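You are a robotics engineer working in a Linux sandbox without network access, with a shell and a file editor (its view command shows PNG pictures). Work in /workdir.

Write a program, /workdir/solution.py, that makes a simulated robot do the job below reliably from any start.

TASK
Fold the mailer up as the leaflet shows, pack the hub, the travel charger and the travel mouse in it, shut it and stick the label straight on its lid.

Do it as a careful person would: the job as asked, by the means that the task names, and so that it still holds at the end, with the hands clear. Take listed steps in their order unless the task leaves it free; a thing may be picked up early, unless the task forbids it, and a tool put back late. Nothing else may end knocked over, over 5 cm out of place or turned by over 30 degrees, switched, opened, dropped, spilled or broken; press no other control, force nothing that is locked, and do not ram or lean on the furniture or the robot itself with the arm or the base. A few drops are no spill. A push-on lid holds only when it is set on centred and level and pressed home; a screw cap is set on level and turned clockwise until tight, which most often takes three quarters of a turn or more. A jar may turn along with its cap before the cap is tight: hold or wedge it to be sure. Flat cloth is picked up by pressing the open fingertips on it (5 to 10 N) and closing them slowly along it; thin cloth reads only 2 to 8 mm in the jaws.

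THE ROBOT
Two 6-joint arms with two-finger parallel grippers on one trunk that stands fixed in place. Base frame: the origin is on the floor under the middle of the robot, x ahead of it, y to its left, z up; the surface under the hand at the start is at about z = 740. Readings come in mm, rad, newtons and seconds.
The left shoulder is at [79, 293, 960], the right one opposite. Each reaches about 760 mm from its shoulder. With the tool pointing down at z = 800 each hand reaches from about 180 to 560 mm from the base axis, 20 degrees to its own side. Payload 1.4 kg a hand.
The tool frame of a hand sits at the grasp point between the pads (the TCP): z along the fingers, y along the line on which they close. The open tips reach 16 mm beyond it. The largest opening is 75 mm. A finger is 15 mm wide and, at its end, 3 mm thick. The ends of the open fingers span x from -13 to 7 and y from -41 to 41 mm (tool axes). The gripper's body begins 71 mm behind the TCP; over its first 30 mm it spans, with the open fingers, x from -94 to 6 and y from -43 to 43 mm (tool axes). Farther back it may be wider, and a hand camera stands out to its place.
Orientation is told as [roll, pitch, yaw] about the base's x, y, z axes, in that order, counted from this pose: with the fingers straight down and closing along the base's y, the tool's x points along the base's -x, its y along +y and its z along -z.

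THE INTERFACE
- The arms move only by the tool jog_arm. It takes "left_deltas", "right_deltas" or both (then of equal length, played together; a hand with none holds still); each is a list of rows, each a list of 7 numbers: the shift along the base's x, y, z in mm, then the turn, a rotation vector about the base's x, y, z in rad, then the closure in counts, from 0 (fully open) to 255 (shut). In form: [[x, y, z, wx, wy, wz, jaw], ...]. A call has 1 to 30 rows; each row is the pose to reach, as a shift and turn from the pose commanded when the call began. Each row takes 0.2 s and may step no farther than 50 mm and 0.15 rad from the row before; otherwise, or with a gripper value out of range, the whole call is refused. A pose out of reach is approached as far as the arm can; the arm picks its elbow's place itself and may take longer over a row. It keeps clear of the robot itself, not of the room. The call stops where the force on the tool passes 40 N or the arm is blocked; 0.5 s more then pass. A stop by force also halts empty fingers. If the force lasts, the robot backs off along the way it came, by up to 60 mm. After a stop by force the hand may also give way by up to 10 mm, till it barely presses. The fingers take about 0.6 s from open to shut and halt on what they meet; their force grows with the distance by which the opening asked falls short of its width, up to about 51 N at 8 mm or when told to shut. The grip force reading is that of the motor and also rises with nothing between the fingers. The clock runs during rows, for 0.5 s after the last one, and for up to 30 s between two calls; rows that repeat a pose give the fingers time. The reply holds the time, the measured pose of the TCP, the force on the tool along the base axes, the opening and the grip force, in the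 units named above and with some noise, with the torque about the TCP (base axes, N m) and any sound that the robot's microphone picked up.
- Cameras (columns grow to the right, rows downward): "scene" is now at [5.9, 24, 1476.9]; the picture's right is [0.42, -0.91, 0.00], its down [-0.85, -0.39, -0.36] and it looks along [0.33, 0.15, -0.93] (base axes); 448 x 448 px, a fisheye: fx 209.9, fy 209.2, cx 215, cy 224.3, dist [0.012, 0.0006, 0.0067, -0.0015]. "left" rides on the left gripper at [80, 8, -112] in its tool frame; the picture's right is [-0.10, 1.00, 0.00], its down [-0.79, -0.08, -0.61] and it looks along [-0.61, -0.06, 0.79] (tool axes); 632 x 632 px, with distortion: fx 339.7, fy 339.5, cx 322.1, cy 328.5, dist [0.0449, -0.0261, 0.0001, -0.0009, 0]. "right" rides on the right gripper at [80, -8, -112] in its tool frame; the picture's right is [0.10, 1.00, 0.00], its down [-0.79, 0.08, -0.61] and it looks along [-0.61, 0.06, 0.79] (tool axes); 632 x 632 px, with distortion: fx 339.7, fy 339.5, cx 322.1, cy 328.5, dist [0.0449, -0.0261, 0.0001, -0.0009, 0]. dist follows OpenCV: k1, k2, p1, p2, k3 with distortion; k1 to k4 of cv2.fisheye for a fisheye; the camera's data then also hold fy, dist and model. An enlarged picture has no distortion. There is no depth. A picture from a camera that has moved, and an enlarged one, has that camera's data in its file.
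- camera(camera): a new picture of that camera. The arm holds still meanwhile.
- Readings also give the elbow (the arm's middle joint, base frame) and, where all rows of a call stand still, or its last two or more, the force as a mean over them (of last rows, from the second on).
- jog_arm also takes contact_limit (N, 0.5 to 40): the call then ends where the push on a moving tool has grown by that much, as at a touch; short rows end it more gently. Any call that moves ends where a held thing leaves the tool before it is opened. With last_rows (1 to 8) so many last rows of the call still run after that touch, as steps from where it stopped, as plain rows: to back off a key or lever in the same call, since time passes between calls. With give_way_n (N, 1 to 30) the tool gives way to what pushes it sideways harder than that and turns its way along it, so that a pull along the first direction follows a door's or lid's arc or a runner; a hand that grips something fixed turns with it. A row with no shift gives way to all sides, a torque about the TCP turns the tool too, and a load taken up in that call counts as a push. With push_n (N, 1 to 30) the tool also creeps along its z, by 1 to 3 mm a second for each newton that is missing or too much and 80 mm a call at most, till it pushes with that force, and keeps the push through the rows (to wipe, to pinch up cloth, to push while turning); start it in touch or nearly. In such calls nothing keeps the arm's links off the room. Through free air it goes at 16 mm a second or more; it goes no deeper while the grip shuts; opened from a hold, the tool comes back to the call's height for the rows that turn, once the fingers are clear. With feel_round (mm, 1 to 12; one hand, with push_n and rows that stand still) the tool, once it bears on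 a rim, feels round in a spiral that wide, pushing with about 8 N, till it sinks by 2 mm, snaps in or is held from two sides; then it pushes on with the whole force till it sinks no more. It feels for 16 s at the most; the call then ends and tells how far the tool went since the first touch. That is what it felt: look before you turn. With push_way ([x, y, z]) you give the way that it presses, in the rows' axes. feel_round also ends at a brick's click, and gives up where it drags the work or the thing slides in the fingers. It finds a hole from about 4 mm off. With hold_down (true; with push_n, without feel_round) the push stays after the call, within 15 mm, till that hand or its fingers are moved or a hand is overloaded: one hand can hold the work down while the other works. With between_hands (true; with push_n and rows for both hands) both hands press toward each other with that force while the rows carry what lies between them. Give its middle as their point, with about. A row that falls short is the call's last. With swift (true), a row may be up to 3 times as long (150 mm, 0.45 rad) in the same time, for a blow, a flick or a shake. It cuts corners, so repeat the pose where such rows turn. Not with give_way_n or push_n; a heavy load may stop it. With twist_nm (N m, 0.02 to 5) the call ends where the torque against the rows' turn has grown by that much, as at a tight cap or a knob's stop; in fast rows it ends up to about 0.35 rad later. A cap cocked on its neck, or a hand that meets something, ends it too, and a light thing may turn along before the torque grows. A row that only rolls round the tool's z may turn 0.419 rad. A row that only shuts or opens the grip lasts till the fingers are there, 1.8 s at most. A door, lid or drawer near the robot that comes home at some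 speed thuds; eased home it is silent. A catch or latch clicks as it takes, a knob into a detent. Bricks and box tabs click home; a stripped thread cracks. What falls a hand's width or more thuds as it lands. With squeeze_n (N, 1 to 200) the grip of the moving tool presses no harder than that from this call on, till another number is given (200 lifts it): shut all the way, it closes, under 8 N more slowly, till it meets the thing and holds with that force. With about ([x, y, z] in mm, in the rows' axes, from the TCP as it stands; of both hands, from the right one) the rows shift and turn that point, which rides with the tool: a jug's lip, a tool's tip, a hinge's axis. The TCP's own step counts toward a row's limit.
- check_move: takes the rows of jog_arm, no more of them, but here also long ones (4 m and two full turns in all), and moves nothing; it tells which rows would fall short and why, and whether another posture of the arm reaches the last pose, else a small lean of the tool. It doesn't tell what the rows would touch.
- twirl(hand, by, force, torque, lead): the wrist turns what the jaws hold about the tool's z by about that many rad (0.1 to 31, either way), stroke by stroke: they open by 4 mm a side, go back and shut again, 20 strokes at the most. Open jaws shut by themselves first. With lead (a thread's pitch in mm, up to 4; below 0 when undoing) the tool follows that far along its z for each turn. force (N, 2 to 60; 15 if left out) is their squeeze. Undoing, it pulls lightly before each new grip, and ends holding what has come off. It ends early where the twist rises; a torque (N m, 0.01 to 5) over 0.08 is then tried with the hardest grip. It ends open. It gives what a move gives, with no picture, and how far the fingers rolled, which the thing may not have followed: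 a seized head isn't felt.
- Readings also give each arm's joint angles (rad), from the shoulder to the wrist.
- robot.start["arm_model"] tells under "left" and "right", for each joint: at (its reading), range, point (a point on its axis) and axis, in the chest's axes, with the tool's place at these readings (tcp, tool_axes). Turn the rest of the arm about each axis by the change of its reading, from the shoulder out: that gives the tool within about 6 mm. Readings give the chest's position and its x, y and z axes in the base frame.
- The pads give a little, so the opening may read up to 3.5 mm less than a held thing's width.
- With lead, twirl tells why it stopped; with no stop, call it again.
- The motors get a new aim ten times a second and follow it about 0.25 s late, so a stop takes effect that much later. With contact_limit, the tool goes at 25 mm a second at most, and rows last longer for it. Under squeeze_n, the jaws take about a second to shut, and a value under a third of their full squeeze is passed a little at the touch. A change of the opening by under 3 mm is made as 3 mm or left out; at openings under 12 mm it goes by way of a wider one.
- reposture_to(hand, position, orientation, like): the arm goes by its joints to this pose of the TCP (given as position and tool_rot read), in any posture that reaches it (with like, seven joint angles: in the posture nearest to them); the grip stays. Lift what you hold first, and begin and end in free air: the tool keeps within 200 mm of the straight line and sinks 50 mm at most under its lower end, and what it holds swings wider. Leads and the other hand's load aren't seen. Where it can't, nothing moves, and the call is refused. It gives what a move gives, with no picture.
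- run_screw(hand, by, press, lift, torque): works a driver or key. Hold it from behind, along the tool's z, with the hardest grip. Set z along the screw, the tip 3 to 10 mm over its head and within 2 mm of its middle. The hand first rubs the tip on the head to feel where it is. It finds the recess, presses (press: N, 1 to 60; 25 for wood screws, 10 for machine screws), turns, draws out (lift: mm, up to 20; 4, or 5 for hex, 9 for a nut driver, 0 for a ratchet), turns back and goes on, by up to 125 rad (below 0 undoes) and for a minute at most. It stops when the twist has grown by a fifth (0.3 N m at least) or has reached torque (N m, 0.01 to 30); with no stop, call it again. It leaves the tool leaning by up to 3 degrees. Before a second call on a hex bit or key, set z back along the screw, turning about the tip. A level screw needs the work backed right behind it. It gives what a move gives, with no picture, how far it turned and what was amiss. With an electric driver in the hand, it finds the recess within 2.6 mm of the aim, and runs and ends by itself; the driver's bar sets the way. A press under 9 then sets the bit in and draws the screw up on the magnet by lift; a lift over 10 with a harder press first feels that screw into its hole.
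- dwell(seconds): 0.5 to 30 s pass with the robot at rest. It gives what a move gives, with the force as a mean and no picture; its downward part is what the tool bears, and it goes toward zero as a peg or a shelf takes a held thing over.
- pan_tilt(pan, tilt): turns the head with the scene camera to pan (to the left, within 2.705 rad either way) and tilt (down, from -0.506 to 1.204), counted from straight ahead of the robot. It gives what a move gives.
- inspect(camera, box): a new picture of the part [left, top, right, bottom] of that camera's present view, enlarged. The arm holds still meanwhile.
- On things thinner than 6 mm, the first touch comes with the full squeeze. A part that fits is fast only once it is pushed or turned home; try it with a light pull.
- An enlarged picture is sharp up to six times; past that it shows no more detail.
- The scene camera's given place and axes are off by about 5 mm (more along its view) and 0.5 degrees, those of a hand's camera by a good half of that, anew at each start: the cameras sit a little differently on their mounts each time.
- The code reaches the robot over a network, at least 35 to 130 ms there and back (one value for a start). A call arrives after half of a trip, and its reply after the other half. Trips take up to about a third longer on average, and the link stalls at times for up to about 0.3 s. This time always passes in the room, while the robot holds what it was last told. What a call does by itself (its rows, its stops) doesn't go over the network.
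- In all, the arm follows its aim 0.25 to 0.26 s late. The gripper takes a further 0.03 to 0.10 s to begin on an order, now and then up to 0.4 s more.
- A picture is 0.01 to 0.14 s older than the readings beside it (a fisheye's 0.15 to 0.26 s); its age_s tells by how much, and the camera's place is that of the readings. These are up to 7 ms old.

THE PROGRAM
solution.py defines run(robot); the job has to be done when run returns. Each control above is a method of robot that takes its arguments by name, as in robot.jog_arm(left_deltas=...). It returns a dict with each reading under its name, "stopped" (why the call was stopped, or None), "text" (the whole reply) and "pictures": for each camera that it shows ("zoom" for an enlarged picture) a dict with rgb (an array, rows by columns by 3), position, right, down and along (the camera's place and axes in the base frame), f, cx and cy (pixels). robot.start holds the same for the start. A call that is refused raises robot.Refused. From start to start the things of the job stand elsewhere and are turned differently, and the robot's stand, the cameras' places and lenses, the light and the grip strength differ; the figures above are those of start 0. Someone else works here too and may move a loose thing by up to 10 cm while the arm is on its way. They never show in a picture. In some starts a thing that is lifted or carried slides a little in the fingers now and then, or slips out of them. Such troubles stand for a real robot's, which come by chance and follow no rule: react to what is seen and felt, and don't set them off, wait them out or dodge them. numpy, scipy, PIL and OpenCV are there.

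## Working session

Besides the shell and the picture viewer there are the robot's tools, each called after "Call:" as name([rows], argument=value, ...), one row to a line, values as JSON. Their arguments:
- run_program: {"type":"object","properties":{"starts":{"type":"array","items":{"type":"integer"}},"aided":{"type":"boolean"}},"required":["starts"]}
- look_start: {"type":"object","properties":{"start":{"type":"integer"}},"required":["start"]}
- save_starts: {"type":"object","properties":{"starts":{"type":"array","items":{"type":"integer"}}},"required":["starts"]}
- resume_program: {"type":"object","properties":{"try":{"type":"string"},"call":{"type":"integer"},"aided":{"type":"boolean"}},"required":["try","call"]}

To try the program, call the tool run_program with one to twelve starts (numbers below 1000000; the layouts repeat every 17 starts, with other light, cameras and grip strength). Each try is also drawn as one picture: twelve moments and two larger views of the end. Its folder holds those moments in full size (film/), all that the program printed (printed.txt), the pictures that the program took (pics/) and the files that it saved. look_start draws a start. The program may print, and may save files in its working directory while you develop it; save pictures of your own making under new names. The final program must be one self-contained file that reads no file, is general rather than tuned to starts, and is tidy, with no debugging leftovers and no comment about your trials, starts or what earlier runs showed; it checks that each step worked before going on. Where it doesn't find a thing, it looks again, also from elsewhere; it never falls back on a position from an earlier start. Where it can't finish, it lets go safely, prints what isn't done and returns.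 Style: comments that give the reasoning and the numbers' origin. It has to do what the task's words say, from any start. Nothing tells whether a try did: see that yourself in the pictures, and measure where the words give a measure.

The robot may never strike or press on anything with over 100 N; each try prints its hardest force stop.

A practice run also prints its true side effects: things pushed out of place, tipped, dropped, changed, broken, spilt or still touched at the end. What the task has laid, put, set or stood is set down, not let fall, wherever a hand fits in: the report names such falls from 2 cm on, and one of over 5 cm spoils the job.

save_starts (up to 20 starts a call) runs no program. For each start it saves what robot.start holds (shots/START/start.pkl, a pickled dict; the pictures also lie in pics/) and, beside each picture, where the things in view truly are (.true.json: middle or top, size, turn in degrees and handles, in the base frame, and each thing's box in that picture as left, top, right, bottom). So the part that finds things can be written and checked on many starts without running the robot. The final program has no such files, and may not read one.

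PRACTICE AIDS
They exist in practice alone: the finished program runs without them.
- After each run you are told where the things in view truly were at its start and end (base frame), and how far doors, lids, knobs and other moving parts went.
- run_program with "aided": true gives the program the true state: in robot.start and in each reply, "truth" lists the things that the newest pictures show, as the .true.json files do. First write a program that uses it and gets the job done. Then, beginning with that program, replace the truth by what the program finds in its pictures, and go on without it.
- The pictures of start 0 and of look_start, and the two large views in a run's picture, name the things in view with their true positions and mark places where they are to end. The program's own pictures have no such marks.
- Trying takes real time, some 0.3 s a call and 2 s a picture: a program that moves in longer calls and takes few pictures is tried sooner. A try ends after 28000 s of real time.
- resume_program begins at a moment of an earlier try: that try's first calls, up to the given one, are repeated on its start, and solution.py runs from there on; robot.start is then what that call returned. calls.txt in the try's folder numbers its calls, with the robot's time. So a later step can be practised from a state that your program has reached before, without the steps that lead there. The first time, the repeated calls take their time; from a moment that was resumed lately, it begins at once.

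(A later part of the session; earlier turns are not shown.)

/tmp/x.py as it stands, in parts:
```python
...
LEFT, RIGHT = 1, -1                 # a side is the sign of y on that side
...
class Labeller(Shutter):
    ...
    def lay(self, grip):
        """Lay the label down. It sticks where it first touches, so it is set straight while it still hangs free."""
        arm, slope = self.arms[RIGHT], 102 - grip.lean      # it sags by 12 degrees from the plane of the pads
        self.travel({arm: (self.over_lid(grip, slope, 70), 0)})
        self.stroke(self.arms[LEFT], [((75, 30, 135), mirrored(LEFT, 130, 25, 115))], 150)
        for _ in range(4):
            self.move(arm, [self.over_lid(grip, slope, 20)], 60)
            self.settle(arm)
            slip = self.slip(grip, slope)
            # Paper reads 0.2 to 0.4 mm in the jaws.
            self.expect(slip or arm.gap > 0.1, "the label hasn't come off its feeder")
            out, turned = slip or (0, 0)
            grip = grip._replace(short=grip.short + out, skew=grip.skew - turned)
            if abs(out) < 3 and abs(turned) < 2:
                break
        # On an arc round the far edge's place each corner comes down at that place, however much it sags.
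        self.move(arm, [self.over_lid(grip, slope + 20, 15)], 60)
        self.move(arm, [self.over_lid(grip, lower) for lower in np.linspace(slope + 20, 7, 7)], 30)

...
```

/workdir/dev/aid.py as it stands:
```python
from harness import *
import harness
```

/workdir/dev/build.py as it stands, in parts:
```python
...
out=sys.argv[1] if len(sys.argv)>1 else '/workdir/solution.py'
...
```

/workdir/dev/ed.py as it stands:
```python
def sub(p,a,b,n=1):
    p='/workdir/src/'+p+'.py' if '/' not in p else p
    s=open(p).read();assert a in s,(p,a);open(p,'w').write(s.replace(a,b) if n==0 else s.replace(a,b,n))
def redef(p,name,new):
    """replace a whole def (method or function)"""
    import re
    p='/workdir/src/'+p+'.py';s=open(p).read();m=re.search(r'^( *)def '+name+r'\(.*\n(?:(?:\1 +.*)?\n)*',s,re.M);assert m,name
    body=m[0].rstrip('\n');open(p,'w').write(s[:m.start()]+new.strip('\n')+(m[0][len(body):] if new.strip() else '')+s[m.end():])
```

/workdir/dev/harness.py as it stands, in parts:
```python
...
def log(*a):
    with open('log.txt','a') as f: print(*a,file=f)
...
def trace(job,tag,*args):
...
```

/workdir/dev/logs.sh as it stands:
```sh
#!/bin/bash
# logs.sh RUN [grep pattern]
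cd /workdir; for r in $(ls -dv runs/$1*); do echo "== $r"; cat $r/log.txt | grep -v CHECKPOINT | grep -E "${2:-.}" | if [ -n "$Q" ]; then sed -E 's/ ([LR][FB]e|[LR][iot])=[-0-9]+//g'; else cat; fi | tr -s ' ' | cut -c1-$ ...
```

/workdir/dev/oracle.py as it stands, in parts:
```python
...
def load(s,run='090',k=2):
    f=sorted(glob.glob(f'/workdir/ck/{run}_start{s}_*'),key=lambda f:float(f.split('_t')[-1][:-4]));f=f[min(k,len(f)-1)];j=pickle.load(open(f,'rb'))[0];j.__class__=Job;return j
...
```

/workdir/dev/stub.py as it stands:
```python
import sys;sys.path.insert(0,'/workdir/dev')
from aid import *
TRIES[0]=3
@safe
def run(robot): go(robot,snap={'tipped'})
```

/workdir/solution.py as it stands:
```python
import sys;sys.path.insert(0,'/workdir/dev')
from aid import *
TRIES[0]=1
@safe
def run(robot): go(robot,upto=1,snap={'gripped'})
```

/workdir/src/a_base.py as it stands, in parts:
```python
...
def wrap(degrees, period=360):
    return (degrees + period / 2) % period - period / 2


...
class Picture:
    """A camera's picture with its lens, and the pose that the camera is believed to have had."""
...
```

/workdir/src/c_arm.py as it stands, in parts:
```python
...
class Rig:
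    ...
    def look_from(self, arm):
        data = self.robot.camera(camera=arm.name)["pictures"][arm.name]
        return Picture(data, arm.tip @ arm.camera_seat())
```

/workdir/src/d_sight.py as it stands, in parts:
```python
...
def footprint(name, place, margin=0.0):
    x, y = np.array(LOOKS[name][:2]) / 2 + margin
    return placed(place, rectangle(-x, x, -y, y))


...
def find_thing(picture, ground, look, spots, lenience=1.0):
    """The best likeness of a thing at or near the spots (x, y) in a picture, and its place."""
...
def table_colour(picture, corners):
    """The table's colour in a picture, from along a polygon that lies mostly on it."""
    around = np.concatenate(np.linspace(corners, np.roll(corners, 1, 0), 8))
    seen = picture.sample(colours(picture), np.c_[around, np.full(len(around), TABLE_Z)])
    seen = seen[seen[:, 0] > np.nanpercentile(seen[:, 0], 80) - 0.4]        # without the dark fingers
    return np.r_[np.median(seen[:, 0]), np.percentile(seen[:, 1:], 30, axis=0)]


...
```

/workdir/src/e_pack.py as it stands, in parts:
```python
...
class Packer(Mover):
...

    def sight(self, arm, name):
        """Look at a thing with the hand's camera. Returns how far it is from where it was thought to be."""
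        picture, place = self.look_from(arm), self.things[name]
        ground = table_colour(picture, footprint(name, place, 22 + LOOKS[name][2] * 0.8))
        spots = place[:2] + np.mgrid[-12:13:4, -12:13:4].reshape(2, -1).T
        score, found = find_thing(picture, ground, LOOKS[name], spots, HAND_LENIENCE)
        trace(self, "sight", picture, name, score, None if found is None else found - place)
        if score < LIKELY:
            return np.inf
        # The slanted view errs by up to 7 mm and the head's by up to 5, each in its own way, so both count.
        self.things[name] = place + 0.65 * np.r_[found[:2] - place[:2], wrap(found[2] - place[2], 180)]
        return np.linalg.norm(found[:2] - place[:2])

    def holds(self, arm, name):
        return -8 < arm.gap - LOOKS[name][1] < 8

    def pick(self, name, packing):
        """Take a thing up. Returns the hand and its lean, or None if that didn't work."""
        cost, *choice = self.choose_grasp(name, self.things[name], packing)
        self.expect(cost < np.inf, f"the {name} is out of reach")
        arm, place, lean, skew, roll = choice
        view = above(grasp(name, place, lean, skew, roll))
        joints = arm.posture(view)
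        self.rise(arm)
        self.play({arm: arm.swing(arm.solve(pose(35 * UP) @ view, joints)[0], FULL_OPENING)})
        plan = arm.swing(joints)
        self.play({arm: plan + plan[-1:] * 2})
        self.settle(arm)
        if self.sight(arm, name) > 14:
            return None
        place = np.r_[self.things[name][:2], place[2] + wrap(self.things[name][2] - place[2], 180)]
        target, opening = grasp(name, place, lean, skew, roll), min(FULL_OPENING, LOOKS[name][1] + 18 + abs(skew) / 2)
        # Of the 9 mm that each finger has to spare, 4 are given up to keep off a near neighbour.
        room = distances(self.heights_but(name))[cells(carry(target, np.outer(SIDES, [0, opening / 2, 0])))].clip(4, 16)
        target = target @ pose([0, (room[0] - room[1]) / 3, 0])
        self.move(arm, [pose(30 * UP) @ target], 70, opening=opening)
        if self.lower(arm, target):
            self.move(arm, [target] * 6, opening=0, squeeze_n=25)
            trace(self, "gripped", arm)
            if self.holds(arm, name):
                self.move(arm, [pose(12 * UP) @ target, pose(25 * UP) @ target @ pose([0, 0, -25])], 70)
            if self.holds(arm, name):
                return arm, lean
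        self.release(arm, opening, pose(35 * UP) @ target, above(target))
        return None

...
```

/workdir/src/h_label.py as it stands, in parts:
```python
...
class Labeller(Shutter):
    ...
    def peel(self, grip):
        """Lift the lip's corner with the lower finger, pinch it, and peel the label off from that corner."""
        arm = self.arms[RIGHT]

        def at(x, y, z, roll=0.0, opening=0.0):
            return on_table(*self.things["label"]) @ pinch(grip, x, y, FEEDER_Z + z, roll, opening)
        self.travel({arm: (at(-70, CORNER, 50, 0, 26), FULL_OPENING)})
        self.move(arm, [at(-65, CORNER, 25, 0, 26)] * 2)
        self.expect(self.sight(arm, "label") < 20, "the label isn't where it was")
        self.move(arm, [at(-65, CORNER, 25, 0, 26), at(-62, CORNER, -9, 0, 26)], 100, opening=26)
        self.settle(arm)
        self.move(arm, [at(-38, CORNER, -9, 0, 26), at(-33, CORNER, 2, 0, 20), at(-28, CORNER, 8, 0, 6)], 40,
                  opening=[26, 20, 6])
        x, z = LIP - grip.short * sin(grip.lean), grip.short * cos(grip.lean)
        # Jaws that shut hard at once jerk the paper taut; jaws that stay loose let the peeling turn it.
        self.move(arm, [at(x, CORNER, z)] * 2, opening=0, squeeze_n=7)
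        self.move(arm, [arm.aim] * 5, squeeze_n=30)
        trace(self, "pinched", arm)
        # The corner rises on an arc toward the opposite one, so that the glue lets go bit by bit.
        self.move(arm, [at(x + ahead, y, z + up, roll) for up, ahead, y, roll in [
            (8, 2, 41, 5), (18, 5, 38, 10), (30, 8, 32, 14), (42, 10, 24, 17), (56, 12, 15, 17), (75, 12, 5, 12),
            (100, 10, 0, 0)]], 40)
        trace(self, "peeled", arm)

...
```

```bash
cd /workdir && cat > dev/p1.py <<'E'
from ed import *
redef('src/e_pack.py','sight','''    def sight(self, arm, name):
        """Look at a thing with the hand's camera and correct its place. Returns False if it has been moved away."""
        picture, place = self.look_from(arm), self.things[name]
        ground = table_colour(picture, footprint(name, place, 22 + LOOKS[name][2] * 0.8))
        spots = place[:2] + np.mgrid[-24:25:4, -24:25:4].reshape(2, -1).T
        score, found = find_thing(picture, ground, LOOKS[name], spots, HAND_LENIENCE)
        trace(self, "sight", picture, name, score, None if found is None else found - place)
        if score < LIKELY or np.linalg.norm(found[:2] - place[:2]) > 22:
            return False
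        # A small difference may come from the slanted view, so the head's view still counts for a third. A large
        # one is the error of an arm at full stretch, which its own camera shares, so that is followed.
        off = np.r_[found[:2] - place[:2], wrap(found[2] - place[2], 180)]
        self.things[name] = place + off - np.clip(0.35 * off, -2, 2)
        return True
''')
sub('src/e_pack.py','if self.sight(arm, name) > 14:','if not self.sight(arm, name):')
sub('src/h_label.py','self.sight(arm, "label") < 20,','self.sight(arm, "label"),')
E
cat dev/ed.py; cd dev && sed -i "s#'src/#'/workdir/src/#" p1.py && python p1.py; cd ..; grep -n "sight(" src/*.py
cat > dev/t63.py <<'E'
import sys;sys.path.insert(0,'/workdir/dev')
from harness import *
n=0;T=0
for r in sorted(glob.glob('runs/09[0-8]_*')+glob.glob('runs/10[1-9]_*')):
    if not os.path.exists(r+'/log.txt'): continue
    for l in open(r+'/log.txt'):
        m=re.match(r'\[(\d+)\] sight (.*?) (\d\.\d+) .*err\[(.*)\]',l)
        if not m: continue
        f=f'{r}/snaps/{int(m[1]):04d}_sight'
        if not os.path.exists(f+'.png'): continue
        d=pickle.load(open(f+'.pkl','rb'));name=m[2]
        p=Picture(dict(d['data'],rgb=cv2.imread(f+'.png')[...,::-1].copy()),d['frame'])
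        t=[t for t in d['truth'] if t['name']==name][0]
        place=np.r_[t['centre'][:2],t['yaw']+90*(name!='hub')].astype(float)
        ground = table_colour(p, footprint(name, place, 22 + LOOKS[name][2] * 0.8))
        o=[]
        for w in (12,24):
            t0=time.process_time()
            o.append(find_thing(p,ground,LOOKS[name],place[:2]+np.mgrid[-w:w+1:4,-w:w+1:4].reshape(2,-1).T,HAND_LENIENCE))
        T+=time.process_time()-t0;n+=1
        if o[0][1] is None or np.linalg.norm(o[0][1][:2]-o[1][1][:2])>2: print(f,name,o,place)
print(n,T/n)
E
python dev/t63.py
```

```text
def sub(p,a,b,n=1):
    p='/workdir/src/'+p+'.py' if '/' not in p else p
    s=open(p).read();assert a in s,(p,a);open(p,'w').write(s.replace(a,b) if n==0 else s.replace(a,b,n))
def redef(p,name,new):
    """replace a whole def (method or function)"""
    import re
    p='/workdir/src/'+p+'.py';s=open(p).read();m=re.search(r'^( *)def '+name+r'\(.*\n(?:(?:\1 +.*)?\n)*',s,re.M);assert m,name
    body=m[0].rstrip('\n');open(p,'w').write(s[:m.start()]+new.strip('\n')+(m[0][len(body):] if new.strip() else '')+s[m.end():])
src/e_pack.py:52:    def sight(self, arm, name):
src/e_pack.py:80:        if self.sight(arm, name) > 14:
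src/h_label.py:52:        self.expect(self.sight(arm, "label") < 20, "the label isn't where it was")
118 0.09415163455084748Traceback (most recent call last):
  File "/workdir/dev/p1.py", line 2, in <module>
    redef('/workdir/src/e_pack.py','sight','''    def sight(self, arm, name):
    ~~~~~^^^^^^^^^^^^^^^^^^^^^^^^^^^^^^^^^^^^^^^^^^^^^^^^^^^^^^^^^^^^^^^^^^^^
            """Look at a thing with the hand's camera and correct its place. Returns False if it has been moved away."""
            ^^^^^^^^^^^^^^^^^^^^^^^^^^^^^^^^^^^^^^^^^^^^^^^^^^^^^^^^^^^^^^^^^^^^^^^^^^^^^^^^^^^^^^^^^^^^^^^^^^^^^^^^^^^^
    ...<11 lines>...
            return True
            ^^^^^^^^^^^
    ''')
    ^^^^
  File "/workdir/dev/ed.py", line 7, in redef
    p='/workdir/src/'+p+'.py';s=open(p).read();m=re.search(r'^( *)def '+name+r'\(.*\n(?:(?:\1 +.*)?\n)*',s,re.M);assert m,name
                                ~~~~^^^
FileNotFoundError: [Errno 2] No such file or directory: '/workdir/src//workdir/src/e_pack.py.py'
```

```bash
cd /workdir/dev && sed -i "s#'/workdir/src/\([a-z_]*\).py'#'\1'#" p1.py && python p1.py; cd ..; grep -n "sight(" src/*.py; python dev/build.py /tmp/x.py; cat src/f_fold.py
```

```text
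src/e_pack.py:52:    def sight(self, arm, name):
src/e_pack.py:82:        if not self.sight(arm, name):
src/h_label.py:52:        self.expect(self.sight(arm, "label"), "the label isn't where it was")
/tmp/x.py 2312 lines; 0 long; unused: ['run']
# ---------------------------------------------------------------- the tray
# A crease takes about 2 N at a panel's edge. Held bent for some seconds, it springs back to 0.6 of
# that bend; so each wall and flap is bent to about 140 degrees in order to stand by itself.
# Places are in the mailer's frame and follow from its measures. The hands' yaws and leans are those
# at which their bodies and cameras clear the panels, the table and each other.

FORWARD = PANELS["front"][2]        # from the lid toward the front wall
WORK_Y = 40.0                       # where a hand works on the front wall: near the holder's line, or the blank turns


def folded(panel, point, folds, flat="floor"):
    """Where the folds put a point of the flat blank while one panel stays on the table."""
    frames = panel_frames(np.eye(4), folds)
    return carry(invert(frames[flat]) @ frames[panel], point)


def hook(edge, way, tilt, depth, lean, opening):
    """The step that puts the outer fingertip a depth past the edge of a panel which stands at a tilt."""
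    slant = min(lean, 90 - tilt)        # the pad bears on the edge, or the tip on the face
    return edge - depth * (way * sin(slant) + UP * cos(slant)), lean, opening


def across(way, tilt, force):
    """A force square to a tilted panel, folding it further."""
    return force * (UP * cos(tilt) - way * sin(tilt))


def rolled(side):
    """The folds of a finished side wall."""
    return {("outer", side): 90, ("rim", side): 80, ("inner", side): 100,
            ("front ear", side): 90, ("back ear", side): 90}


def under_tuck(side, back, lid, inboard=20.0):
    """The step that has a hand's shut fingers under the tuck flap, from its side."""
    # While the flap is low it rides on the fingers' slanting edge, well above their ends.
    below = np.interp(back + lid, [0, 60, 90, 110], [25, 17, 8, 3])
    return (folded("tuck", [242, side * (TUCK_Y - inboard), -below], {"back": back, "lid": lid}),
            mirrored(side, np.interp(back, [50, 110], [-10, 60]), np.interp(back, [80, 140], [50, 30]),
                     np.interp(back, [20, 70], [68, 90])))


class Folder(Packer):
    """Steps 1 to 5 of the leaflet. One hand works while the other holds the mailer."""

    def lead(self, arm, way, axes, steps, speed=70.0, push=(0, 0, 0)):
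        """Lead the fingertip that is outermost along a way through steps (place, lean against the way, opening)."""
        pad = np.array([0, np.sign(axes[:, 1] @ way) / 2, 0])
        poses = [self.spot(place, about(np.cross(UP, way), lean) @ axes, gap * pad) for place, lean, gap in steps]
        return self.move(arm, poses, speed, self.in_room(push), [step[2] for step in steps])

    def stroke(self, arm, steps, speed=100.0, push=(0, 0, 0)):
        """Lead the shut fingers' ends through steps (place, axes)."""
        return self.move(arm, [self.spot(*step) for step in steps], speed, self.in_room(push), 0)

    def has_card(self, arm):
        return 1.2 < arm.gap < 4.5      # the pads give, so card reads 2.1 to 2.7

    def let_go(self, arm, opening=30, away=(0, 0, 55)):
        """Stop pushing, open the jaws, draw the hand away and bring it beside the mailer."""
        here = arm.tip
        self.move(arm, [here] * 3 + [pose(self.in_room(away)) @ here], 120, opening=[arm.opening] + [opening] * 3)
        self.move(arm, [self.beside(arm)], 200)

    # ------------------------------------------------------------ front and back walls

    def lever(self, arm):
        """How far beyond the table's edge the robot's plate lets a fingertip press on the blank, and that pose."""
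        # Over an edge that lies right under the plate, the hand reaches in flatter.
        lean, toward = (np.interp(self.edge, [160, 195], ends) for ends in ((48, 38), (168, 145)))
        axes = mirrored(arm.side, 85, lean, toward)
        joints = arm.posture(pose([self.edge + 20, self.place[1], TABLE_Z], axes))
        for beyond in range(30, 3, -1):
            target = pose([self.edge - beyond, self.place[1] + arm.side * 60, TABLE_Z + CARD], axes)
            joints = arm.solve(target, arm.goal if joints is None else joints)[0]
            if off_plate(arm.asked(joints, np.zeros(3)), 0) > 3:
                break
        return beyond, target

    def prise(self, side):
        """No finger gets under flat card. So tip the blank over the table's edge, put one under its
        raised end, and bend the back crease with that."""
        arm, holder, outward = self.arms[side], self.arms[-side], np.interp(self.place[0], [250, 330], [5, 17])
        axes = mirrored(side, -outward, 52, 90 - outward)

        def under(back, lid=0.0, inboard=25.0):
            # The jaws stay open: on the lower finger's pad the card doesn't slide off sideways.
            place = folded("tuck", [234, side * (TUCK_Y - inboard), -22], {"back": back, "lid": lid})
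            return self.spot(place, axes, (0, side * FULL_OPENING / 2, 0))
        # A tilt of one in four is enough; at one in two the blank slides. A short lever is pressed
        # harder, and the blank then comes to rest against the underside of the hand.
        beyond, lever = self.lever(holder)
        lever = pose(-beyond / 4 * UP) @ lever
        self.stand_by(holder, arm)
        self.hop({holder: (pose([40, 0, 28]) @ lever, 0)}, 45)
        self.move(holder, [pose([5, 0, 6 + beyond / 4]) @ lever], 60)
        self.move(holder, [lever] * 2, 30, [(0, 0, 0), -np.interp(beyond, [8, 25], [18, 1.5]) * UP])
        trace(self, "tipped", holder)
        self.move(arm, [pose(80 * UP) @ under(15, 0, -45), under(15, 0, -20), under(15)], 150, opening=FULL_OPENING)
        trace(self, "under", arm)
        self.move(holder, [lever, pose([10, 0, 15]) @ lever, pose([45, 0, 45]) @ lever], 50)
        toward = np.interp(self.edge, [150, 250], [125, 95])
        self.hold(holder, (22, -side * 40), mirrored(-side, 90, 30, toward), 14, 45)
        self.move(arm, [under(30, 3), under(44, 8)], 120)
        self.rest(2)
        trace(self, "prised", arm)
        self.folds = {"floor": 0, "back": 18, "lid": 6}
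        self.survey("back")
        bent, self.folds = self.folds["back"] > 14, {"floor": 4, "back": 14}
        self.move(arm, [under(28, 2), under(12), under(12, 0, -40)], 120)
        self.unhold(holder)
        self.expect(bent, "the back crease didn't bend")

    def crease_front(self, arm):
        """With the back wall held down the floor stands off the table, and a finger gets under the front wall."""
        axes, down = mirrored(arm.side, 90), hand(0, 22, 0)[:, 2]

        def at(reach, back, front, depth=0.0):
            return folded("front", [-FLOOR_X - reach, arm.side * WORK_Y, depth], {"back": back, "front": front}, "back")
        steps = [(at(WALL + 8, 0, 0) + 70 * UP, 10, 70), (at(WALL + 7, 0, 0) + 5 * UP, 22, 70)]
        self.lead(arm, FORWARD, axes, steps, 120)
        trace(self, "under", arm)
        # Floor and wall rise as one, till they are steep enough for the hand to grip the wall.
        steps = [(at(WALL - max(0, 6 - back / 7), back, 0) + depth * down, 22, opening)
                 for back, depth, opening in [(6, 12, 60), (20, 15, 50), (35, 16, 40), (50, 18, 30), (66, 19, 20)]]
        self.lead(arm, FORWARD, axes, steps, 90)
        self.lead(arm, FORWARD, axes, [(at(38, 66, 0, CARD / 2), 24, 0)] * 3)
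        trace(self, "gripped", arm)
        self.expect(self.has_card(arm), "the front wall isn't in the jaws")
        # The wall stays steep in the jaws while the floor goes back down, so the crease between them bends.
        steps = [(at(38, back, tilt - back, CARD / 2), 90 - tilt, 0)
                 for back, tilt in [(50, 72), (33, 82), (16, 95), (0, 110)]]
        self.lead(arm, FORWARD, axes, steps, 70, np.outer([1, 2, 3, 4], -UP))
        self.folds = {**self.folds, "front": 80}
        # The wrist turns no farther, so the outer finger alone pushes on.
        steps = [(at(reach, 0, front), lean, opening) for reach, front, lean, opening in [
            (39, 110, -20, 10), (41, 112, -18, 24), (43, 122, -12, 24), (43, 132, -10, 24), (43, 142, -10, 24)]]
        self.lead(arm, FORWARD, axes, steps, 40, [(3, 0, -3), (5, 0, -2.5), (5, 0, -3), (4.5, 0, -4), (4.5, 0, -8)])
        # It must rest at 85 degrees or more, or its ears keep the side walls from latching. Beyond 136 degrees
        # they bear on the flat side walls, which takes this much force, counted from where the finger truly is.
        for push in [(6, 0, -14), (8, 0, -21), (8, 0, -24)]:
            self.move(arm, [pose(-self.lag(arm) * UP) @ arm.aim], 40, self.in_room(push))
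            trace(self, "over", arm)
        self.rest(9)
        self.lead(arm, FORWARD, axes, [(at(42, 5, 110), 5, 40), (at(35, 10, 60), 18, 75)])
        trace(self, "free", arm)

    def hold_side(self, arm):
        """Hold the blank down by the end of a side wall, out of the way of the back wall's ear."""
        self.hold(arm, (10, arm.side * 195), mirrored(arm.side, 60, 38, 90), height=30)

    def raise_lid(self, arm):
        """Bend the back crease further by lifting the floor, then put the floor down: the lid now hangs in the air."""
        holder, axes, y = self.arms[-arm.side], mirrored(arm.side, 90), arm.side * WORK_Y

        def floor(back, depth, lean):
            return hook(folded("floor", [-FLOOR_X, y, 0], {"back": back}, "back"), FORWARD, back, depth, lean, 75)

        def wall(back, front, depth=CARD / 2):
            return folded("front", [-FLOOR_X - 35, y, depth], {"back": back, "front": front}, "back")
        steps = [((-72, y, 90), 10, 75), ((-72, y, 50), 18, 75), ((-68.5, y, 4), 20, 75)]
        self.lead(arm, FORWARD, axes, steps, 110)
        angles = (10, 25, 40, 55, 68)
        self.lead(arm, FORWARD, axes, [floor(back, 14, 20) for back in angles], 100,
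                  [across(FORWARD, back, 1.5) for back in angles])
        self.rest(4)
        trace(self, "cranked", arm)
        self.lead(arm, FORWARD, axes, [floor(30, 10, 15), (wall(30, 75, -25), -12, 60)], 100)
        self.lead(arm, FORWARD, axes, [(wall(30, 74), -14, 0)] * 3)
        trace(self, "gripped", arm)
        self.expect(self.has_card(arm), "the front wall isn't in the jaws")
        aside = self.spot([60, holder.side * 190, 90], mirrored(holder.side, 60, 25, 90))
        self.move(holder, [holder.tip, pose(25 * UP) @ holder.tip, aside], 150)
        self.lead(arm, FORWARD, axes, [(wall(15, 80), -5, 0), (wall(0, 85), 5, 0)], 40, [(0, 0, 0), -3 * UP])
        self.folds = {"front": 85, "back": 22}
        self.hold_side(holder)
        self.lead(arm, FORWARD, axes, [(wall(0, 85, -15), 5, 30), (wall(0, 85, -15) + 60 * UP, 5, 30)], 120)
        trace(self, "lid up", arm)

    def crease_back(self, arm):
        """Sweep the lid's end up and over. The back crease has the longest lever, so it is the one that gives."""
        def steps(*angles):
            return [under_tuck(arm.side, *pair) for pair in angles]
        beside, axes = under_tuck(arm.side, 14, 0, -22)
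        self.stroke(arm, [((0, arm.side * 150, 150), mirrored(arm.side, 20, 30, 70)),
                          (beside + [-10, arm.side * 25, 80], axes), (beside, axes), *steps((14, 0))], 170)
        self.stroke(arm, steps((30, 3), (45, 8), (60, 12), (75, 15), (90, 16)), 150)
        self.stroke(arm, steps((107, 17), (124, 18), (139, 18)), 130, across(-FORWARD, 140, 1.2))
        self.rest(8)
        trace(self, "back over", arm)
        self.stroke(arm, steps((120, 14), (100, 9), (80, 3), (68, 0), (68, 0, -50)), 170)

    def raise_walls(self, side):
        """Step 2 of the leaflet, or what is left of it, with the hand of one side at work."""
        arm, holder = self.arms[side], self.arms[-side]
        self.stand_by(holder, arm)
        if "floor" in self.folds or not self.folds:     # the blank still rests on its lid
            self.hold(holder, (95, -side * 42), mirrored(-side, 60, 48, 110), height=50)
            if "front" not in self.folds:
                self.crease_front(arm)
            self.raise_lid(arm)
        else:
            self.hold_side(holder)
        self.crease_back(arm)
        self.unhold(holder)
        self.stand_by(arm, holder)
        self.folds = {"front": 85, "back": 82, "lid": 6}
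        self.survey("lid")
        self.expect(self.folds["lid"] > -15, "the back wall doesn't stand")

    # ------------------------------------------------------------ holding the mailer by a wall

    def take_along(self, arm, grip, goal):
        """Slide the mailer to a place by the wall that a hand grips, and press it on the table there."""
        for last in (False, False, True):
            self.move(arm, [grip], 80, -10 * UP)        # the table's friction then holds against 5 N
            self.survey("lid")
            start, held, way = self.place, invert(self.box) @ grip, shift(self.place, goal)
            if last or np.all(abs(way) < [6, 6, 3]):
                break
            self.place = start + way
            if way[1] * arm.side < -10:                 # the other hand makes room for the wing that comes toward it
                self.stand_by(self.arms[-arm.side])
            self.move(arm, [on_table(*(start + share * way)) @ held for share in np.linspace(0, 1, 5)], 80)
            grip = arm.aim
        self.expect(np.linalg.norm(self.lag(arm)[:2]) < 11, "something holds the mailer back")

    def back_grip(self, side, angle):
        return self.spot(folded("back", [FLOOR_X + 41, side * 78, CARD / 2], {"back": angle}),
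                         about([0, 1, 0], 90 - angle) @ mirrored(side, -90, 46, 90))

    def grip_back(self, arm, goal):
        """Take the back wall from the hand's own end, past its ear and the lid's wing, and bring it to a place."""
        target = self.back_grip(arm.side, 81)
        near = pose(self.in_room([5, 0, 0])) @ target
        beside = pose(self.in_room([0, arm.side * 100, 20])) @ near
        self.move(arm, [pose(40 * UP) @ beside, beside, near], 170, opening=66)
        self.settle(arm)
        self.move(arm, [target] * 4, 80, opening=[36, 0, 0, 0])
        self.expect(self.has_card(arm), "the back wall isn't in the jaws")
        self.take_along(arm, self.back_grip(arm.side, 87), goal)
        trace(self, "back gripped", arm)

    def grip_front(self, arm, goal):
        """Take the front wall from above, near the hand's own end, and bring it to a place."""
        target = self.spot([-FLOOR_X, arm.side * 60, 43], mirrored(arm.side, 90, 52, 90))
        self.hop({arm: (pose(35 * UP) @ target, 36)}, 90)
        self.move(arm, [target] * 4, 80, opening=[36, 0, 0, 0])
        self.expect(self.has_card(arm), "the front wall isn't in the jaws")
        self.take_along(arm, target, goal)
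        trace(self, "front gripped", arm)

    # ------------------------------------------------------------ ears and side walls

    def fold_ear(self, arm, wall):
        """Step 3 of the leaflet: sweep an ear into the tray with the shut fingers."""
        side, sign = arm.side, PANELS[wall][2][0]
        ear, axes = (wall + " ear", side), mirrored(side, -70, 33, 60)

        def step(angle, reach=40.0):
            return folded(ear, [sign * (FLOOR_X + 20), side * (EAR_Y + reach), -4], {wall: 86, ear: angle}), axes
        first = step(-35, 45)[0]        # bending the wall has pushed its ears backward
        outside = first + [0, side * 35, 0]
        self.stroke(arm, [(outside + 70 * UP, axes), (outside + 5 * UP, axes), (first, axes)], 170)
        angles = np.array([0, 30, 60, 90, 115, 142])
        pushes = 1.8 * np.c_[-sign * cos(angles), -side * sin(angles), 0 * angles]
        self.stroke(arm, [step(angle) for angle in angles], 70, pushes)
        self.rest(6)
        trace(self, "ear over", arm)
        through = np.linalg.norm(self.lag(arm)) < 12        # the crease alone holds the finger back by 7 mm at most
        self.stroke(arm, [step(100), step(55), (step(55)[0] + [0, side * 30, 70], axes)], 150)
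        self.expect(through, f"a {wall} ear doesn't fold in")

    def right_front(self, arm):
        """Folding an ear leaves the front wall leaning out: push it upright again."""
        side, axes = arm.side, mirrored(arm.side, 0, 25, 60)
        steps = [((-88, side * 70, 100), axes), ((-88, side * 70, 45), axes), ((-59, side * 70, 45), axes)]
        self.stroke(arm, steps[:1], 150)
        self.stroke(arm, steps[1:], 70, [(0, 0, 0), (2, 0, 0)])
        self.rest(3)
        trace(self, "righted", arm)
        self.stroke(arm, steps[1::-1], 100)

    def raise_side(self, arm, lifted):
        """Step 4: the holder goes to a lifted pose, so that the shut fingers get under the side wall, and raise it."""
        side, holder = arm.side, self.arms[-arm.side]
        out, held, axes = PANELS["outer", side][2], holder.aim, hand(0, 20)

        def at(y, z):
            return (-12, side * y, z), -44, 0

        def behind(outer):
            give = min(outer / 3, 10)   # of each of the two creases nearer to the finger
            folds = {("outer", side): outer, ("rim", side): give, ("inner", side): give}
            end = folded(("inner", side), [-12, side * SIDE_END, 0], folds)
            return hook(end, out, outer + 2 * give, 18, 30, 0)[0] + 2 * out, -44, 0
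        self.lead(arm, -out, axes, [at(246, 100), at(246, 20)], 170)
        self.move(holder, [pose(lifted[:3, 3], about(self.box[:3, 0], side * 5) @ lifted[:3, :3])], 60)
        trace(self, "lifted")
        self.lead(arm, -out, axes, [at(240, 5), at(212, 6), behind(20)], 80)
        self.move(holder, [held, held], 60, [(0, 0, 0), -10 * UP])
        self.lead(arm, -out, axes, [behind(outer) for outer in (35, 50, 65, 80)], 100)
        trace(self, "raised")

    def lies_flat(self, side):
        return self.folds.get(("outer", side), 0) < 40

    def roll_side(self, arm):
        """Step 5: roll the inner leaf over the ears with the upper finger, while the lower one backs the outer wall."""
        side, axes = arm.side, hand(0, 25)
        out = PANELS["outer", side][2]

        def face(tilt):
            folds = {("outer", side): 90, ("rim", side): tilt / 2 - 45, ("inner", side): tilt / 2 - 45}
            return folded(("inner", side), [-8, side * 207, -1], folds)
        # For each tilt of the leaf, the lean and the opening that keep the lower finger on the outer wall.
        steps = [(120, 44, 40), (140, 43, 60), (160, 40, 60), (185, 30, 56), (210, 14, 48), (228, 0, 40),
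                 (238, -12, 38)]
        if not self.lies_flat(side):    # a wall that has sprung open again is met from the outside
            steps = steps[2:]
            self.lead(arm, -out, axes, [(face(160) + 45 * out + height * UP, -40, 60) for height in (50, 0)], 150)
        # This is how it stands if it is let go before it has latched.
        self.folds = {**self.folds, **rolled(side), ("outer", side): 70, ("rim", side): 60, ("inner", side): 60}
        self.lead(arm, -out, axes, [(face(tilt), -lean, opening) for tilt, lean, opening in steps], 80,
                  [across(out, tilt, 2.5) * [1, tilt < 180, 1] for tilt, _, _ in steps])
        trace(self, "roll", arm)

    def latch_side(self, arm):
        """Squeeze the double wall shut and press it down, ever harder, till both its tabs click into the floor."""
        side, axes = arm.side, hand(0, 25)
        out = PANELS["outer", side][2]

        def squeeze(y, z, lean, tight):
            # The inner fingertip is at y and z. The outer pad is that much within the wall's outer upper edge.
            return (-8, side * y, z), lean, (FLOOR_Y + CARD / 2 - y) * cos(lean) + (WALL + 1 - z) * sin(lean) - tight
        # The hand leans so that its inner tip is ahead at the leaf's foot, where the tabs are.
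        heard = self.lead(arm, -out, axes, [squeeze(75, 25, 24, 0)], 70)
        heard += self.lead(arm, -out, axes, [squeeze(85, 31, 22, 1), squeeze(93, 34, 18, 1)], 25)
        for tight, force in ((4, 7), (6, 10), (9, 14)):
            heard += self.lead(arm, -out, axes, [squeeze(96, 34, 18, tight)] * 3, 25)
            trace(self, "squeezed", arm)
            heard += self.lead(arm, -out, axes, [squeeze(96, 28, 35, tight)] * 2, 40, -force * UP)
            trace(self, "down", arm)
            if heard.count("click") >= 2:
                break
            heard += self.lead(arm, -out, axes, [squeeze(93, 28, 35, -3)] * 2 + [squeeze(93, 34, 18, -2)], 60)
        self.lead(arm, -out, axes, [squeeze(84, 31, 30, -8)] * 2 + [((-8, side * 80, 70), 10, 45)], 100)
        trace(self, "pressed", arm)
        self.expect(heard.count("click") >= 2, "the side wall's tabs didn't click")
        self.let_go(arm, 45)

    def first_side(self, side, goal):
        """The lid's weight still pulls the back wall over, so it is that wall which the other hand holds upright."""
        arm, holder = self.arms[side], self.arms[-side]
        self.grip_back(holder, goal)
        if self.lies_flat(side):
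            self.fold_ear(arm, "front")
            self.fold_ear(arm, "back")
            self.right_front(arm)
            self.raise_side(arm, pose(self.in_room([0, -side * 9, 18])) @ self.back_grip(-side, 72))
        else:
            self.right_front(arm)
        self.roll_side(arm)
        self.latch_side(arm)
        self.let_go(holder, 60, (5, -side * 100, 40))
        self.folds = {**self.folds, "front": 88, "back": 87, **rolled(side)}
        self.survey("lid")

    def second_side(self, side, goal):
        """The first side keeps both walls upright now. The holder leaves before the wrists would meet."""
        arm, holder = self.arms[side], self.arms[-side]
        self.grip_front(holder, goal)
        if self.lies_flat(side):
            self.fold_ear(arm, "front")
            self.fold_ear(arm, "back")
            self.raise_side(arm, pose(14 * UP) @ holder.aim)
        self.roll_side(arm)
        self.let_go(holder)
        self.latch_side(arm)
        self.folds = {**self.folds, "front": 90, "back": 89, **rolled(side)}
        self.survey("lid")
```

```bash
cd /workdir && cat > dev/ends.py <<'E'
import sys,glob,cv2,numpy as np
ims=[]
for r in sorted(glob.glob('/workdir/runs/%s_*'%sys.argv[1]),key=lambda r:int(r.split('start')[-1])):
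    f=cv2.imread(r+'/film.png');c=cv2.resize(f[500-0:600,1020:1220][0:0].copy() if False else f[440:540,1060:1180],(360,300),interpolation=cv2.INTER_CUBIC)
    cv2.putText(c,r.split('_')[-1],(4,16),0,.6,(0,255,255),1);ims.append(c)
while len(ims)%4: ims.append(ims[0]*0)
cv2.imwrite('/workdir/dev/a.png',np.vstack([np.hstack(ims[i:i+4]) for i in range(0,len(ims),4)]))
E
python dev/ends.py 100; cp dev/stub.py solution.py
```

```text
(no output)
```

View /workdir/dev/a.png

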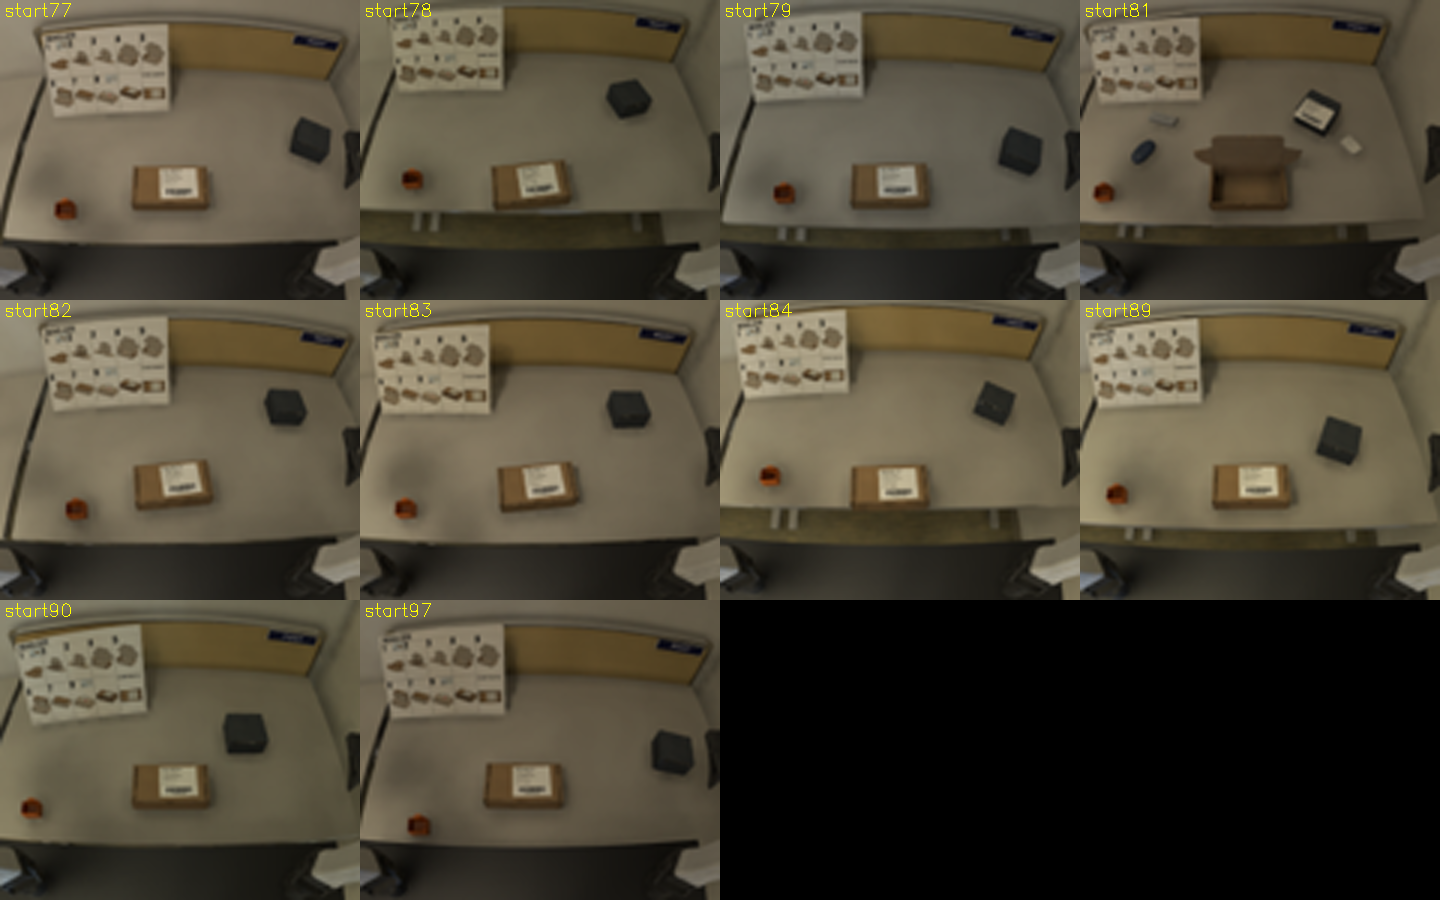

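```bash
cd /workdir && dev/logs.sh 098 "\] label|note \(" | cut -c1-120; cat src/g_shut.py
```

```text
== runs/098_start68
[517] label [ 0.3 -45.3 -0.6] 0.07 true [ 160.9 -348.9 74. ] -16.0
[531] note (1,0,55,15.00) [359.5 -9.5 1.4]
[547] label 0.00 -2.00 0.99 true [ 12.7 -19.2 106. ] -7.0
[550] label 0.00 -0.50 0.99 true [ 12.6 -20.2 106. ] -6.0
[579] label [ 5.9 -21.3 2.2] 0.96 true [ 4.6 -22.1 60. ] 2.0
== runs/098_start69
[478] label [ 5.3 -44.2 -0.3] 0.09 true [ 291.8 -186.1 74. ] 37.0
[492] note (1,0,55,15.00) [359.5 2. 1.2]
[509] label 13.00 7.50 0.96 true [ 19.7 -16.3 97. ] 1.0
[513] label -2.00 -0.50 1.00 true [ 11.6 -21.2 107. ] -5.0
[541] label [ 2.8 -20.7 1.3] 0.92 true [ 2.6 -21. 60. ] 2.0
== runs/098_start70
[531] label [-12.8 -46.6 -0.4] 0.06 true [ 49.9 -448.5 74. ] 9.0
[550] note (-1,0,55,15.00) [375. 30. 15.]
[577] label 7.00 -8.00 0.99 true [ 15.6 -26.9 101. ] -2.0
[580] label 0.00 -2.00 1.00 true [ 10.3 -23.5 105. ] 4.0
[583] label 0.00 0.00 0.99 true [ 10.5 -22.5 105. ] 5.0
[612] label [ 1.8 -21.6 -0.6] 0.83 true [ 0.4 -21.8 57. ] 0.0
== runs/098_start71
[511] label [-18.1 -43.8 0.3] 0.06 true [ -51. -435.3 74. ] -33.0
[525] note (1,0,55,15.00) [359. 22.5 11. ]
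[541] label 15.00 9.50 0.91 true [ 20.7 -14.2 97. ] 3.0
[544] label -1.00 0.00 0.99 true [ 8.9 -22.1 105. ] -5.0
[573] label [ 2.8 -21.6 1.2] 0.98 true [ 0.7 -22.5 60. ] 1.0
== runs/098_start72
== runs/098_start73
[547] label [-20.9 -43.5 0. ] 0.07 true [ 153. -231.7 74. ] -8.0
[561] note (1,0,55,15.00) [359.5 -10. 1.2]
[576] label 11.50 9.50 0.88 true [ 17.8 -13.3 99. ] 3.0
[581] label -1.50 -0.50 1.00 true [ 10.6 -20.2 106. ] -5.0
[609] label [ 2.2 -21.6 1.9] 0.96 true [ 0.6 -22. 60. ] 2.0
== runs/098_start74
[499] label [-15.6 -45.1 2.1] 0.05 true [ 253.5 -395.6 74. ] -33.0
[513] note (1,0,55,15.00) [360. -9. 6.]
[529] label 2.50 -2.00 0.96 true [ 10.3 -20. 102. ] -6.0
[533] label 1.00 0.00 0.98 true [ 8.2 -20.8 104. ] -4.0
[562] label [ 0.9 -20.7 2.2] 0.91 true [ -0.8 -21. 60. ] 3.0
== runs/098_start75
[480] label [-10.3 -45.6 0. ] 0.07 true [ 262.6 -371.6 74. ] 2.0
[494] note (1,0,55,15.00) [360.5 -8. 1. ]
[511] label 11.50 9.00 0.90 true [ 16.7 -15.3 99. ] 3.0
[516] label -1.00 0.00 0.96 true [ 8.6 -20.2 104. ] -5.0
[544] label [ 0.6 -21.3 1.6] 0.93 true [ -0.4 -22. 60. ] 2.0
== runs/098_start76
[478] label [-24.4 -45.6 -0.3] 0.06 true [ 55.8 -385.6 74. ] 14.0
[492] note (-1,0,55,15.00) [355. -10. 15.]
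[512] label [ -5.6 -46. 0.3] 0.04 true [ 56.5 -381.5 74. ] 14.0
[526] note (-1,0,55,15.00) [355. -10. 15.]
[569] label 10.00 -6.50 1.00 true [ 18.7 -27.7 99. ] 0.0
[572] label -0.50 -1.50 1.00 true [ 11.7 -23.4 107. ] 5.0
[600] label [ 2.2 -22.6 0. ] 0.93 true [ 0.6 -22.1 60. ] 0.0
== runs/098_start80
[503] label [ -0.6 -43.8 0.6] 0.07 true [ 65.1 -451.2 74. ] -13.0
[517] note (1,0,55,15.00) [360.5 -8.5 0.8]
[535] label 14.50 9.50 0.87 true [ 19.8 -11.3 97. ] 3.0
[539] label -2.00 1.00 0.96 true [ 9.7 -18.2 107. ] -5.0
[567] label [ 1.2 -20.7 0.6] 0.97 true [ 0.6 -21. 60. ] 1.0
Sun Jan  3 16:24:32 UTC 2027
# ---------------------------------------------------------------- the lid

TUCK_REST = 64.0                    # the tuck flap is left this springy: pressing on the front wall, it holds the lid


def on_lid(panel, point, lid=0.0, fold=0.0):
    """Where a point of the lid, or of a flap folded on it, is when the tray stands."""
    return folded(panel, point, {panel: fold, "back": 90, "lid": lid})


def square_to(tilt, force):
    """A force on the outer face of a panel that leans forward from upright by a tilt."""
    return -force * np.array([cos(tilt), 0, sin(tilt)])


class Shutter(Folder):
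    """Steps 6 and 7 of the leaflet."""

    def crease_tuck(self, arm):
        """Turn the tuck flap forward in the jaws. The wrist gives only 82 degrees, so the lid is tilted back too."""
        side, lid = arm.side, self.folds.get("lid", 6) - 2

        def grip(tilt, lid, short=0.0):
            return self.spot(on_lid("tuck", [243 + short, side * 58, CARD / 2], lid, tilt - lid),
                             about([0, 1, 0], -tilt) @ mirrored(side, 90, 14, 90))
        self.move(arm, [grip(lid, lid, 55), grip(lid, lid)], 170, opening=60)
        self.move(arm, [grip(lid, lid)] * 4, 80, opening=[30, 0, 0, 0])
        trace(self, "gripped", arm)
        self.expect(self.has_card(arm), "the tuck flap isn't in the jaws")
        self.move(arm, [grip(*angles) for angles in [(30, 0), (55, -8), (72, -20), (82, -35)]], 130)
        self.rest(5)
        trace(self, "tuck", arm)
        self.move(arm, [grip(66, -18), *[grip(60, -5)] * 3, grip(60, -5, 45)], 170, opening=[0, 0, 30, 30, 30])
        self.folds = {**self.folds, "tuck": TUCK_REST, "lid": -8}
        trace(self, "free")

    def fold_wing(self, arm):
        """Turn a wing in the jaws, which spares the limp lid any push; then bend it far over with the outer finger."""
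        side, lid = arm.side, self.folds.get("lid", 6) - 2

        def grip(angle, reach=26.0, opening=0.0, short=0.0):
            # The lid gives way backward by a degree for each 14 that the wing turns.
            turned, tilt = -10 if opening else 90 - angle, lid - angle / 14
            return self.spot(on_lid(("wing", side), [178, side * (WING_Y + reach), CARD / 2], tilt, angle),
                             about([0, 1, 0], -tilt) @ mirrored(side, turned, 49, turned),
                             (0, side * opening / 2, short))
        if self.folds.get(("wing", side), 0) < 35:
            self.move(arm, [grip(0, short=60), grip(0)], 170, opening=60)
            self.settle(arm)
            self.move(arm, [grip(0)] * 4, 80, opening=[30, 0, 0, 0])
            trace(self, "gripped", arm)
            self.expect(self.has_card(arm), "the wing isn't in the jaws")
            self.move(arm, [grip(angle) for angle in (25, 50, 75, 100)], 170)
            self.folds = {**self.folds, ("wing", side): 55}
            # The finger gets clear of the wing first; else it sticks where it gripped, with too short a lever.
            self.move(arm, [grip(85, 26, 26), grip(50, 30, 26)], 70, opening=26)
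        else:
            self.move(arm, [grip(50, 37, 26, 60)], 170, opening=26)
        angles = np.array([50, 75, 100, 115, 130, 148])
        pushes = np.c_[-cos(angles), -side * sin(angles), 0 * angles] * np.c_[np.interp(angles, [50, 100], [0, 2.8])]
        self.move(arm, [grip(angle, 37, 26) for angle in angles], 60, self.in_room(pushes), 26)
        self.rest(8)
        trace(self, "wing", arm)
        self.move(arm, [grip(110, 37, 26), grip(70, 37, 26), grip(70, 37, 26, 45)], 150)
        self.folds = {**self.folds, ("wing", side): 85}
        trace(self, "free")

    def fold_flaps(self, goal):
        """Fold what isn't yet bent far enough: a wing under 85 degrees would come down on the side wall's rim."""
        for side in SIDES * 2:
            arm, holder = self.arms[side], self.arms[-side]
            wing, tuck = self.folds.get(("wing", side), 0) < 85, side == RIGHT and self.folds.get("tuck", 0) < 35
            if wing or tuck:
                self.grip_front(holder, goal)
                if wing:
                    self.fold_wing(arm)
                if tuck:
                    self.crease_tuck(arm)
                self.let_go(arm, 30, (0, side * 35, 5))
                self.let_go(holder)
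                self.survey("lid", "tuck", ("wing", side))

    def tuck_in(self):
        """Lower the lid with one finger on it and one on the tuck flap, while the other hand backs the box."""
        arm, backer = self.arms[RIGHT], self.arms[LEFT]
        axes, behind, ajar = hand(90, 16, 90), mirrored(LEFT, 0, 58, 98), self.folds["lid"] - 2
        way_in = [((85, 190, 90), behind), ((85, 20, 35), behind), ((66, -5, 25), behind)]

        def astride(lid, tuck, above=0.0):
            # With the tips 31 mm down each side of the square corner, the jaws are open by 43.
            return on_lid("tuck", [254.5, 0, 0], lid, tuck) + above * UP, max(lid - 40, 3) + above / 3, 43

        def lower(*angles):
            # The flap takes 1 N for each 9 degrees past its rest. A free lid holds the hand back by 3 mm at most.
            pushes = [square_to(lid + tuck, (tuck - TUCK_REST) / 9) + square_to(lid, 1.8) for lid, tuck in angles]
            self.lead(arm, FORWARD, axes, [astride(*pair) for pair in angles], 60, pushes)
            trace(self, "led", arm, backer)
            return self.lag(arm) @ FORWARD < 9
        self.stroke(backer, way_in, 170)
        steps = [((-20, -140, 220), 12, 43), astride(ajar, TUCK_REST, 28), astride(ajar, TUCK_REST, 12)]
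        self.lead(arm, FORWARD, axes, steps, 170)
        self.settle(arm, backer)
        trace(self, "above")
        # By 48 degrees the wings have passed the rims.
        passed = lower((ajar + 3, 80), *((lid, 88) for lid in (5, 20, 35) if lid > ajar + 8), (48, 92))
        if passed:
            self.move(backer, [backer.aim], push=self.in_room(2.5 * FORWARD))
            # The flap's edge passes inside the front wall only while the flap is bent beyond 104 degrees.
            lower((54, 102), (57, 113), (63, 113), (72, 108))
            # The hand rolls about its front fingertip, so that the other one presses the lid home.
            for x, z, lean, back, down in [(-54, 64, 20, 1.5, 6), (-60, 64, 8, 0, 7), (-64, 63, -5, 0, 12)]:
                self.lead(arm, FORWARD, axes, [((x, 0, z), lean, 43)], 50, (back, 0, -down))
                trace(self, "rolled", arm, backer)
            self.rest(9)
            trace(self, "home", *self.arms.values())
            self.folds = {**self.folds, "tuck": 90, "lid": 90}
        else:
            steps = [astride(25, 85), astride(ajar + 10, TUCK_REST, 12), astride(ajar + 5, TUCK_REST, 28)]
            self.lead(arm, FORWARD, axes, steps, 100)
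            self.folds = {**self.folds, ("wing", LEFT): 80, ("wing", RIGHT): 80}
        self.move(backer, [backer.tip, *(self.spot(*step) for step in way_in[1::-1])], 150)
        self.unhold(arm)
        self.let_go(arm, 43)
        self.stand_by(backer)
        trace(self, "free")
        self.expect(passed, "a wing catches on a side wall")

    def shut(self, goal):
        if self.folds["lid"] < 45:
            self.fold_flaps(goal)
        self.tuck_in()
        self.survey()
        # From the head a half open lid has the same outline as a shut one, so a hand looks from the side.
        arm = self.arms[LEFT]
        self.park(self.arms[RIGHT])
        self.travel({arm: (self.spot((0, 200, 130), mirrored(LEFT, 90, 25, 90)), FULL_OPENING)})
        picture, brown = self.view_box(arm)
        self.folds = fit_mailer(picture, brown, self.place, self.folds, ["lid"])[1]
        trace(self, "shut", picture, self.folds["lid"])
        self.expect(self.folds["lid"] > 82, "the lid doesn't stay shut")

    def view_box(self, arm):
        """A picture from a hand that has come to rest, and where it shows card."""
        self.rest()
        picture = self.look_from(arm)
        return picture, brownness(picture, table_colour(picture, placed(self.place, rectangle(-90, 90, -200, 150))))
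```

```bash
cd /workdir/dev && cat > p1.py <<'E'
from ed import *
sub('h_label','''        # On an arc round the far edge's place''','''        if grip.corner == LEFT:         # held by that corner, it turns by 2 degrees as it comes down
            grip = grip._replace(skew=grip.skew - 2)
        # On an arc round the far edge's place''')
E
python p1.py; cd ..; python dev/build.py /tmp/x.py; cp dev/stub.py solution.py
```

```text
/tmp/x.py 2314 lines; 0 long; unused: ['run']
```

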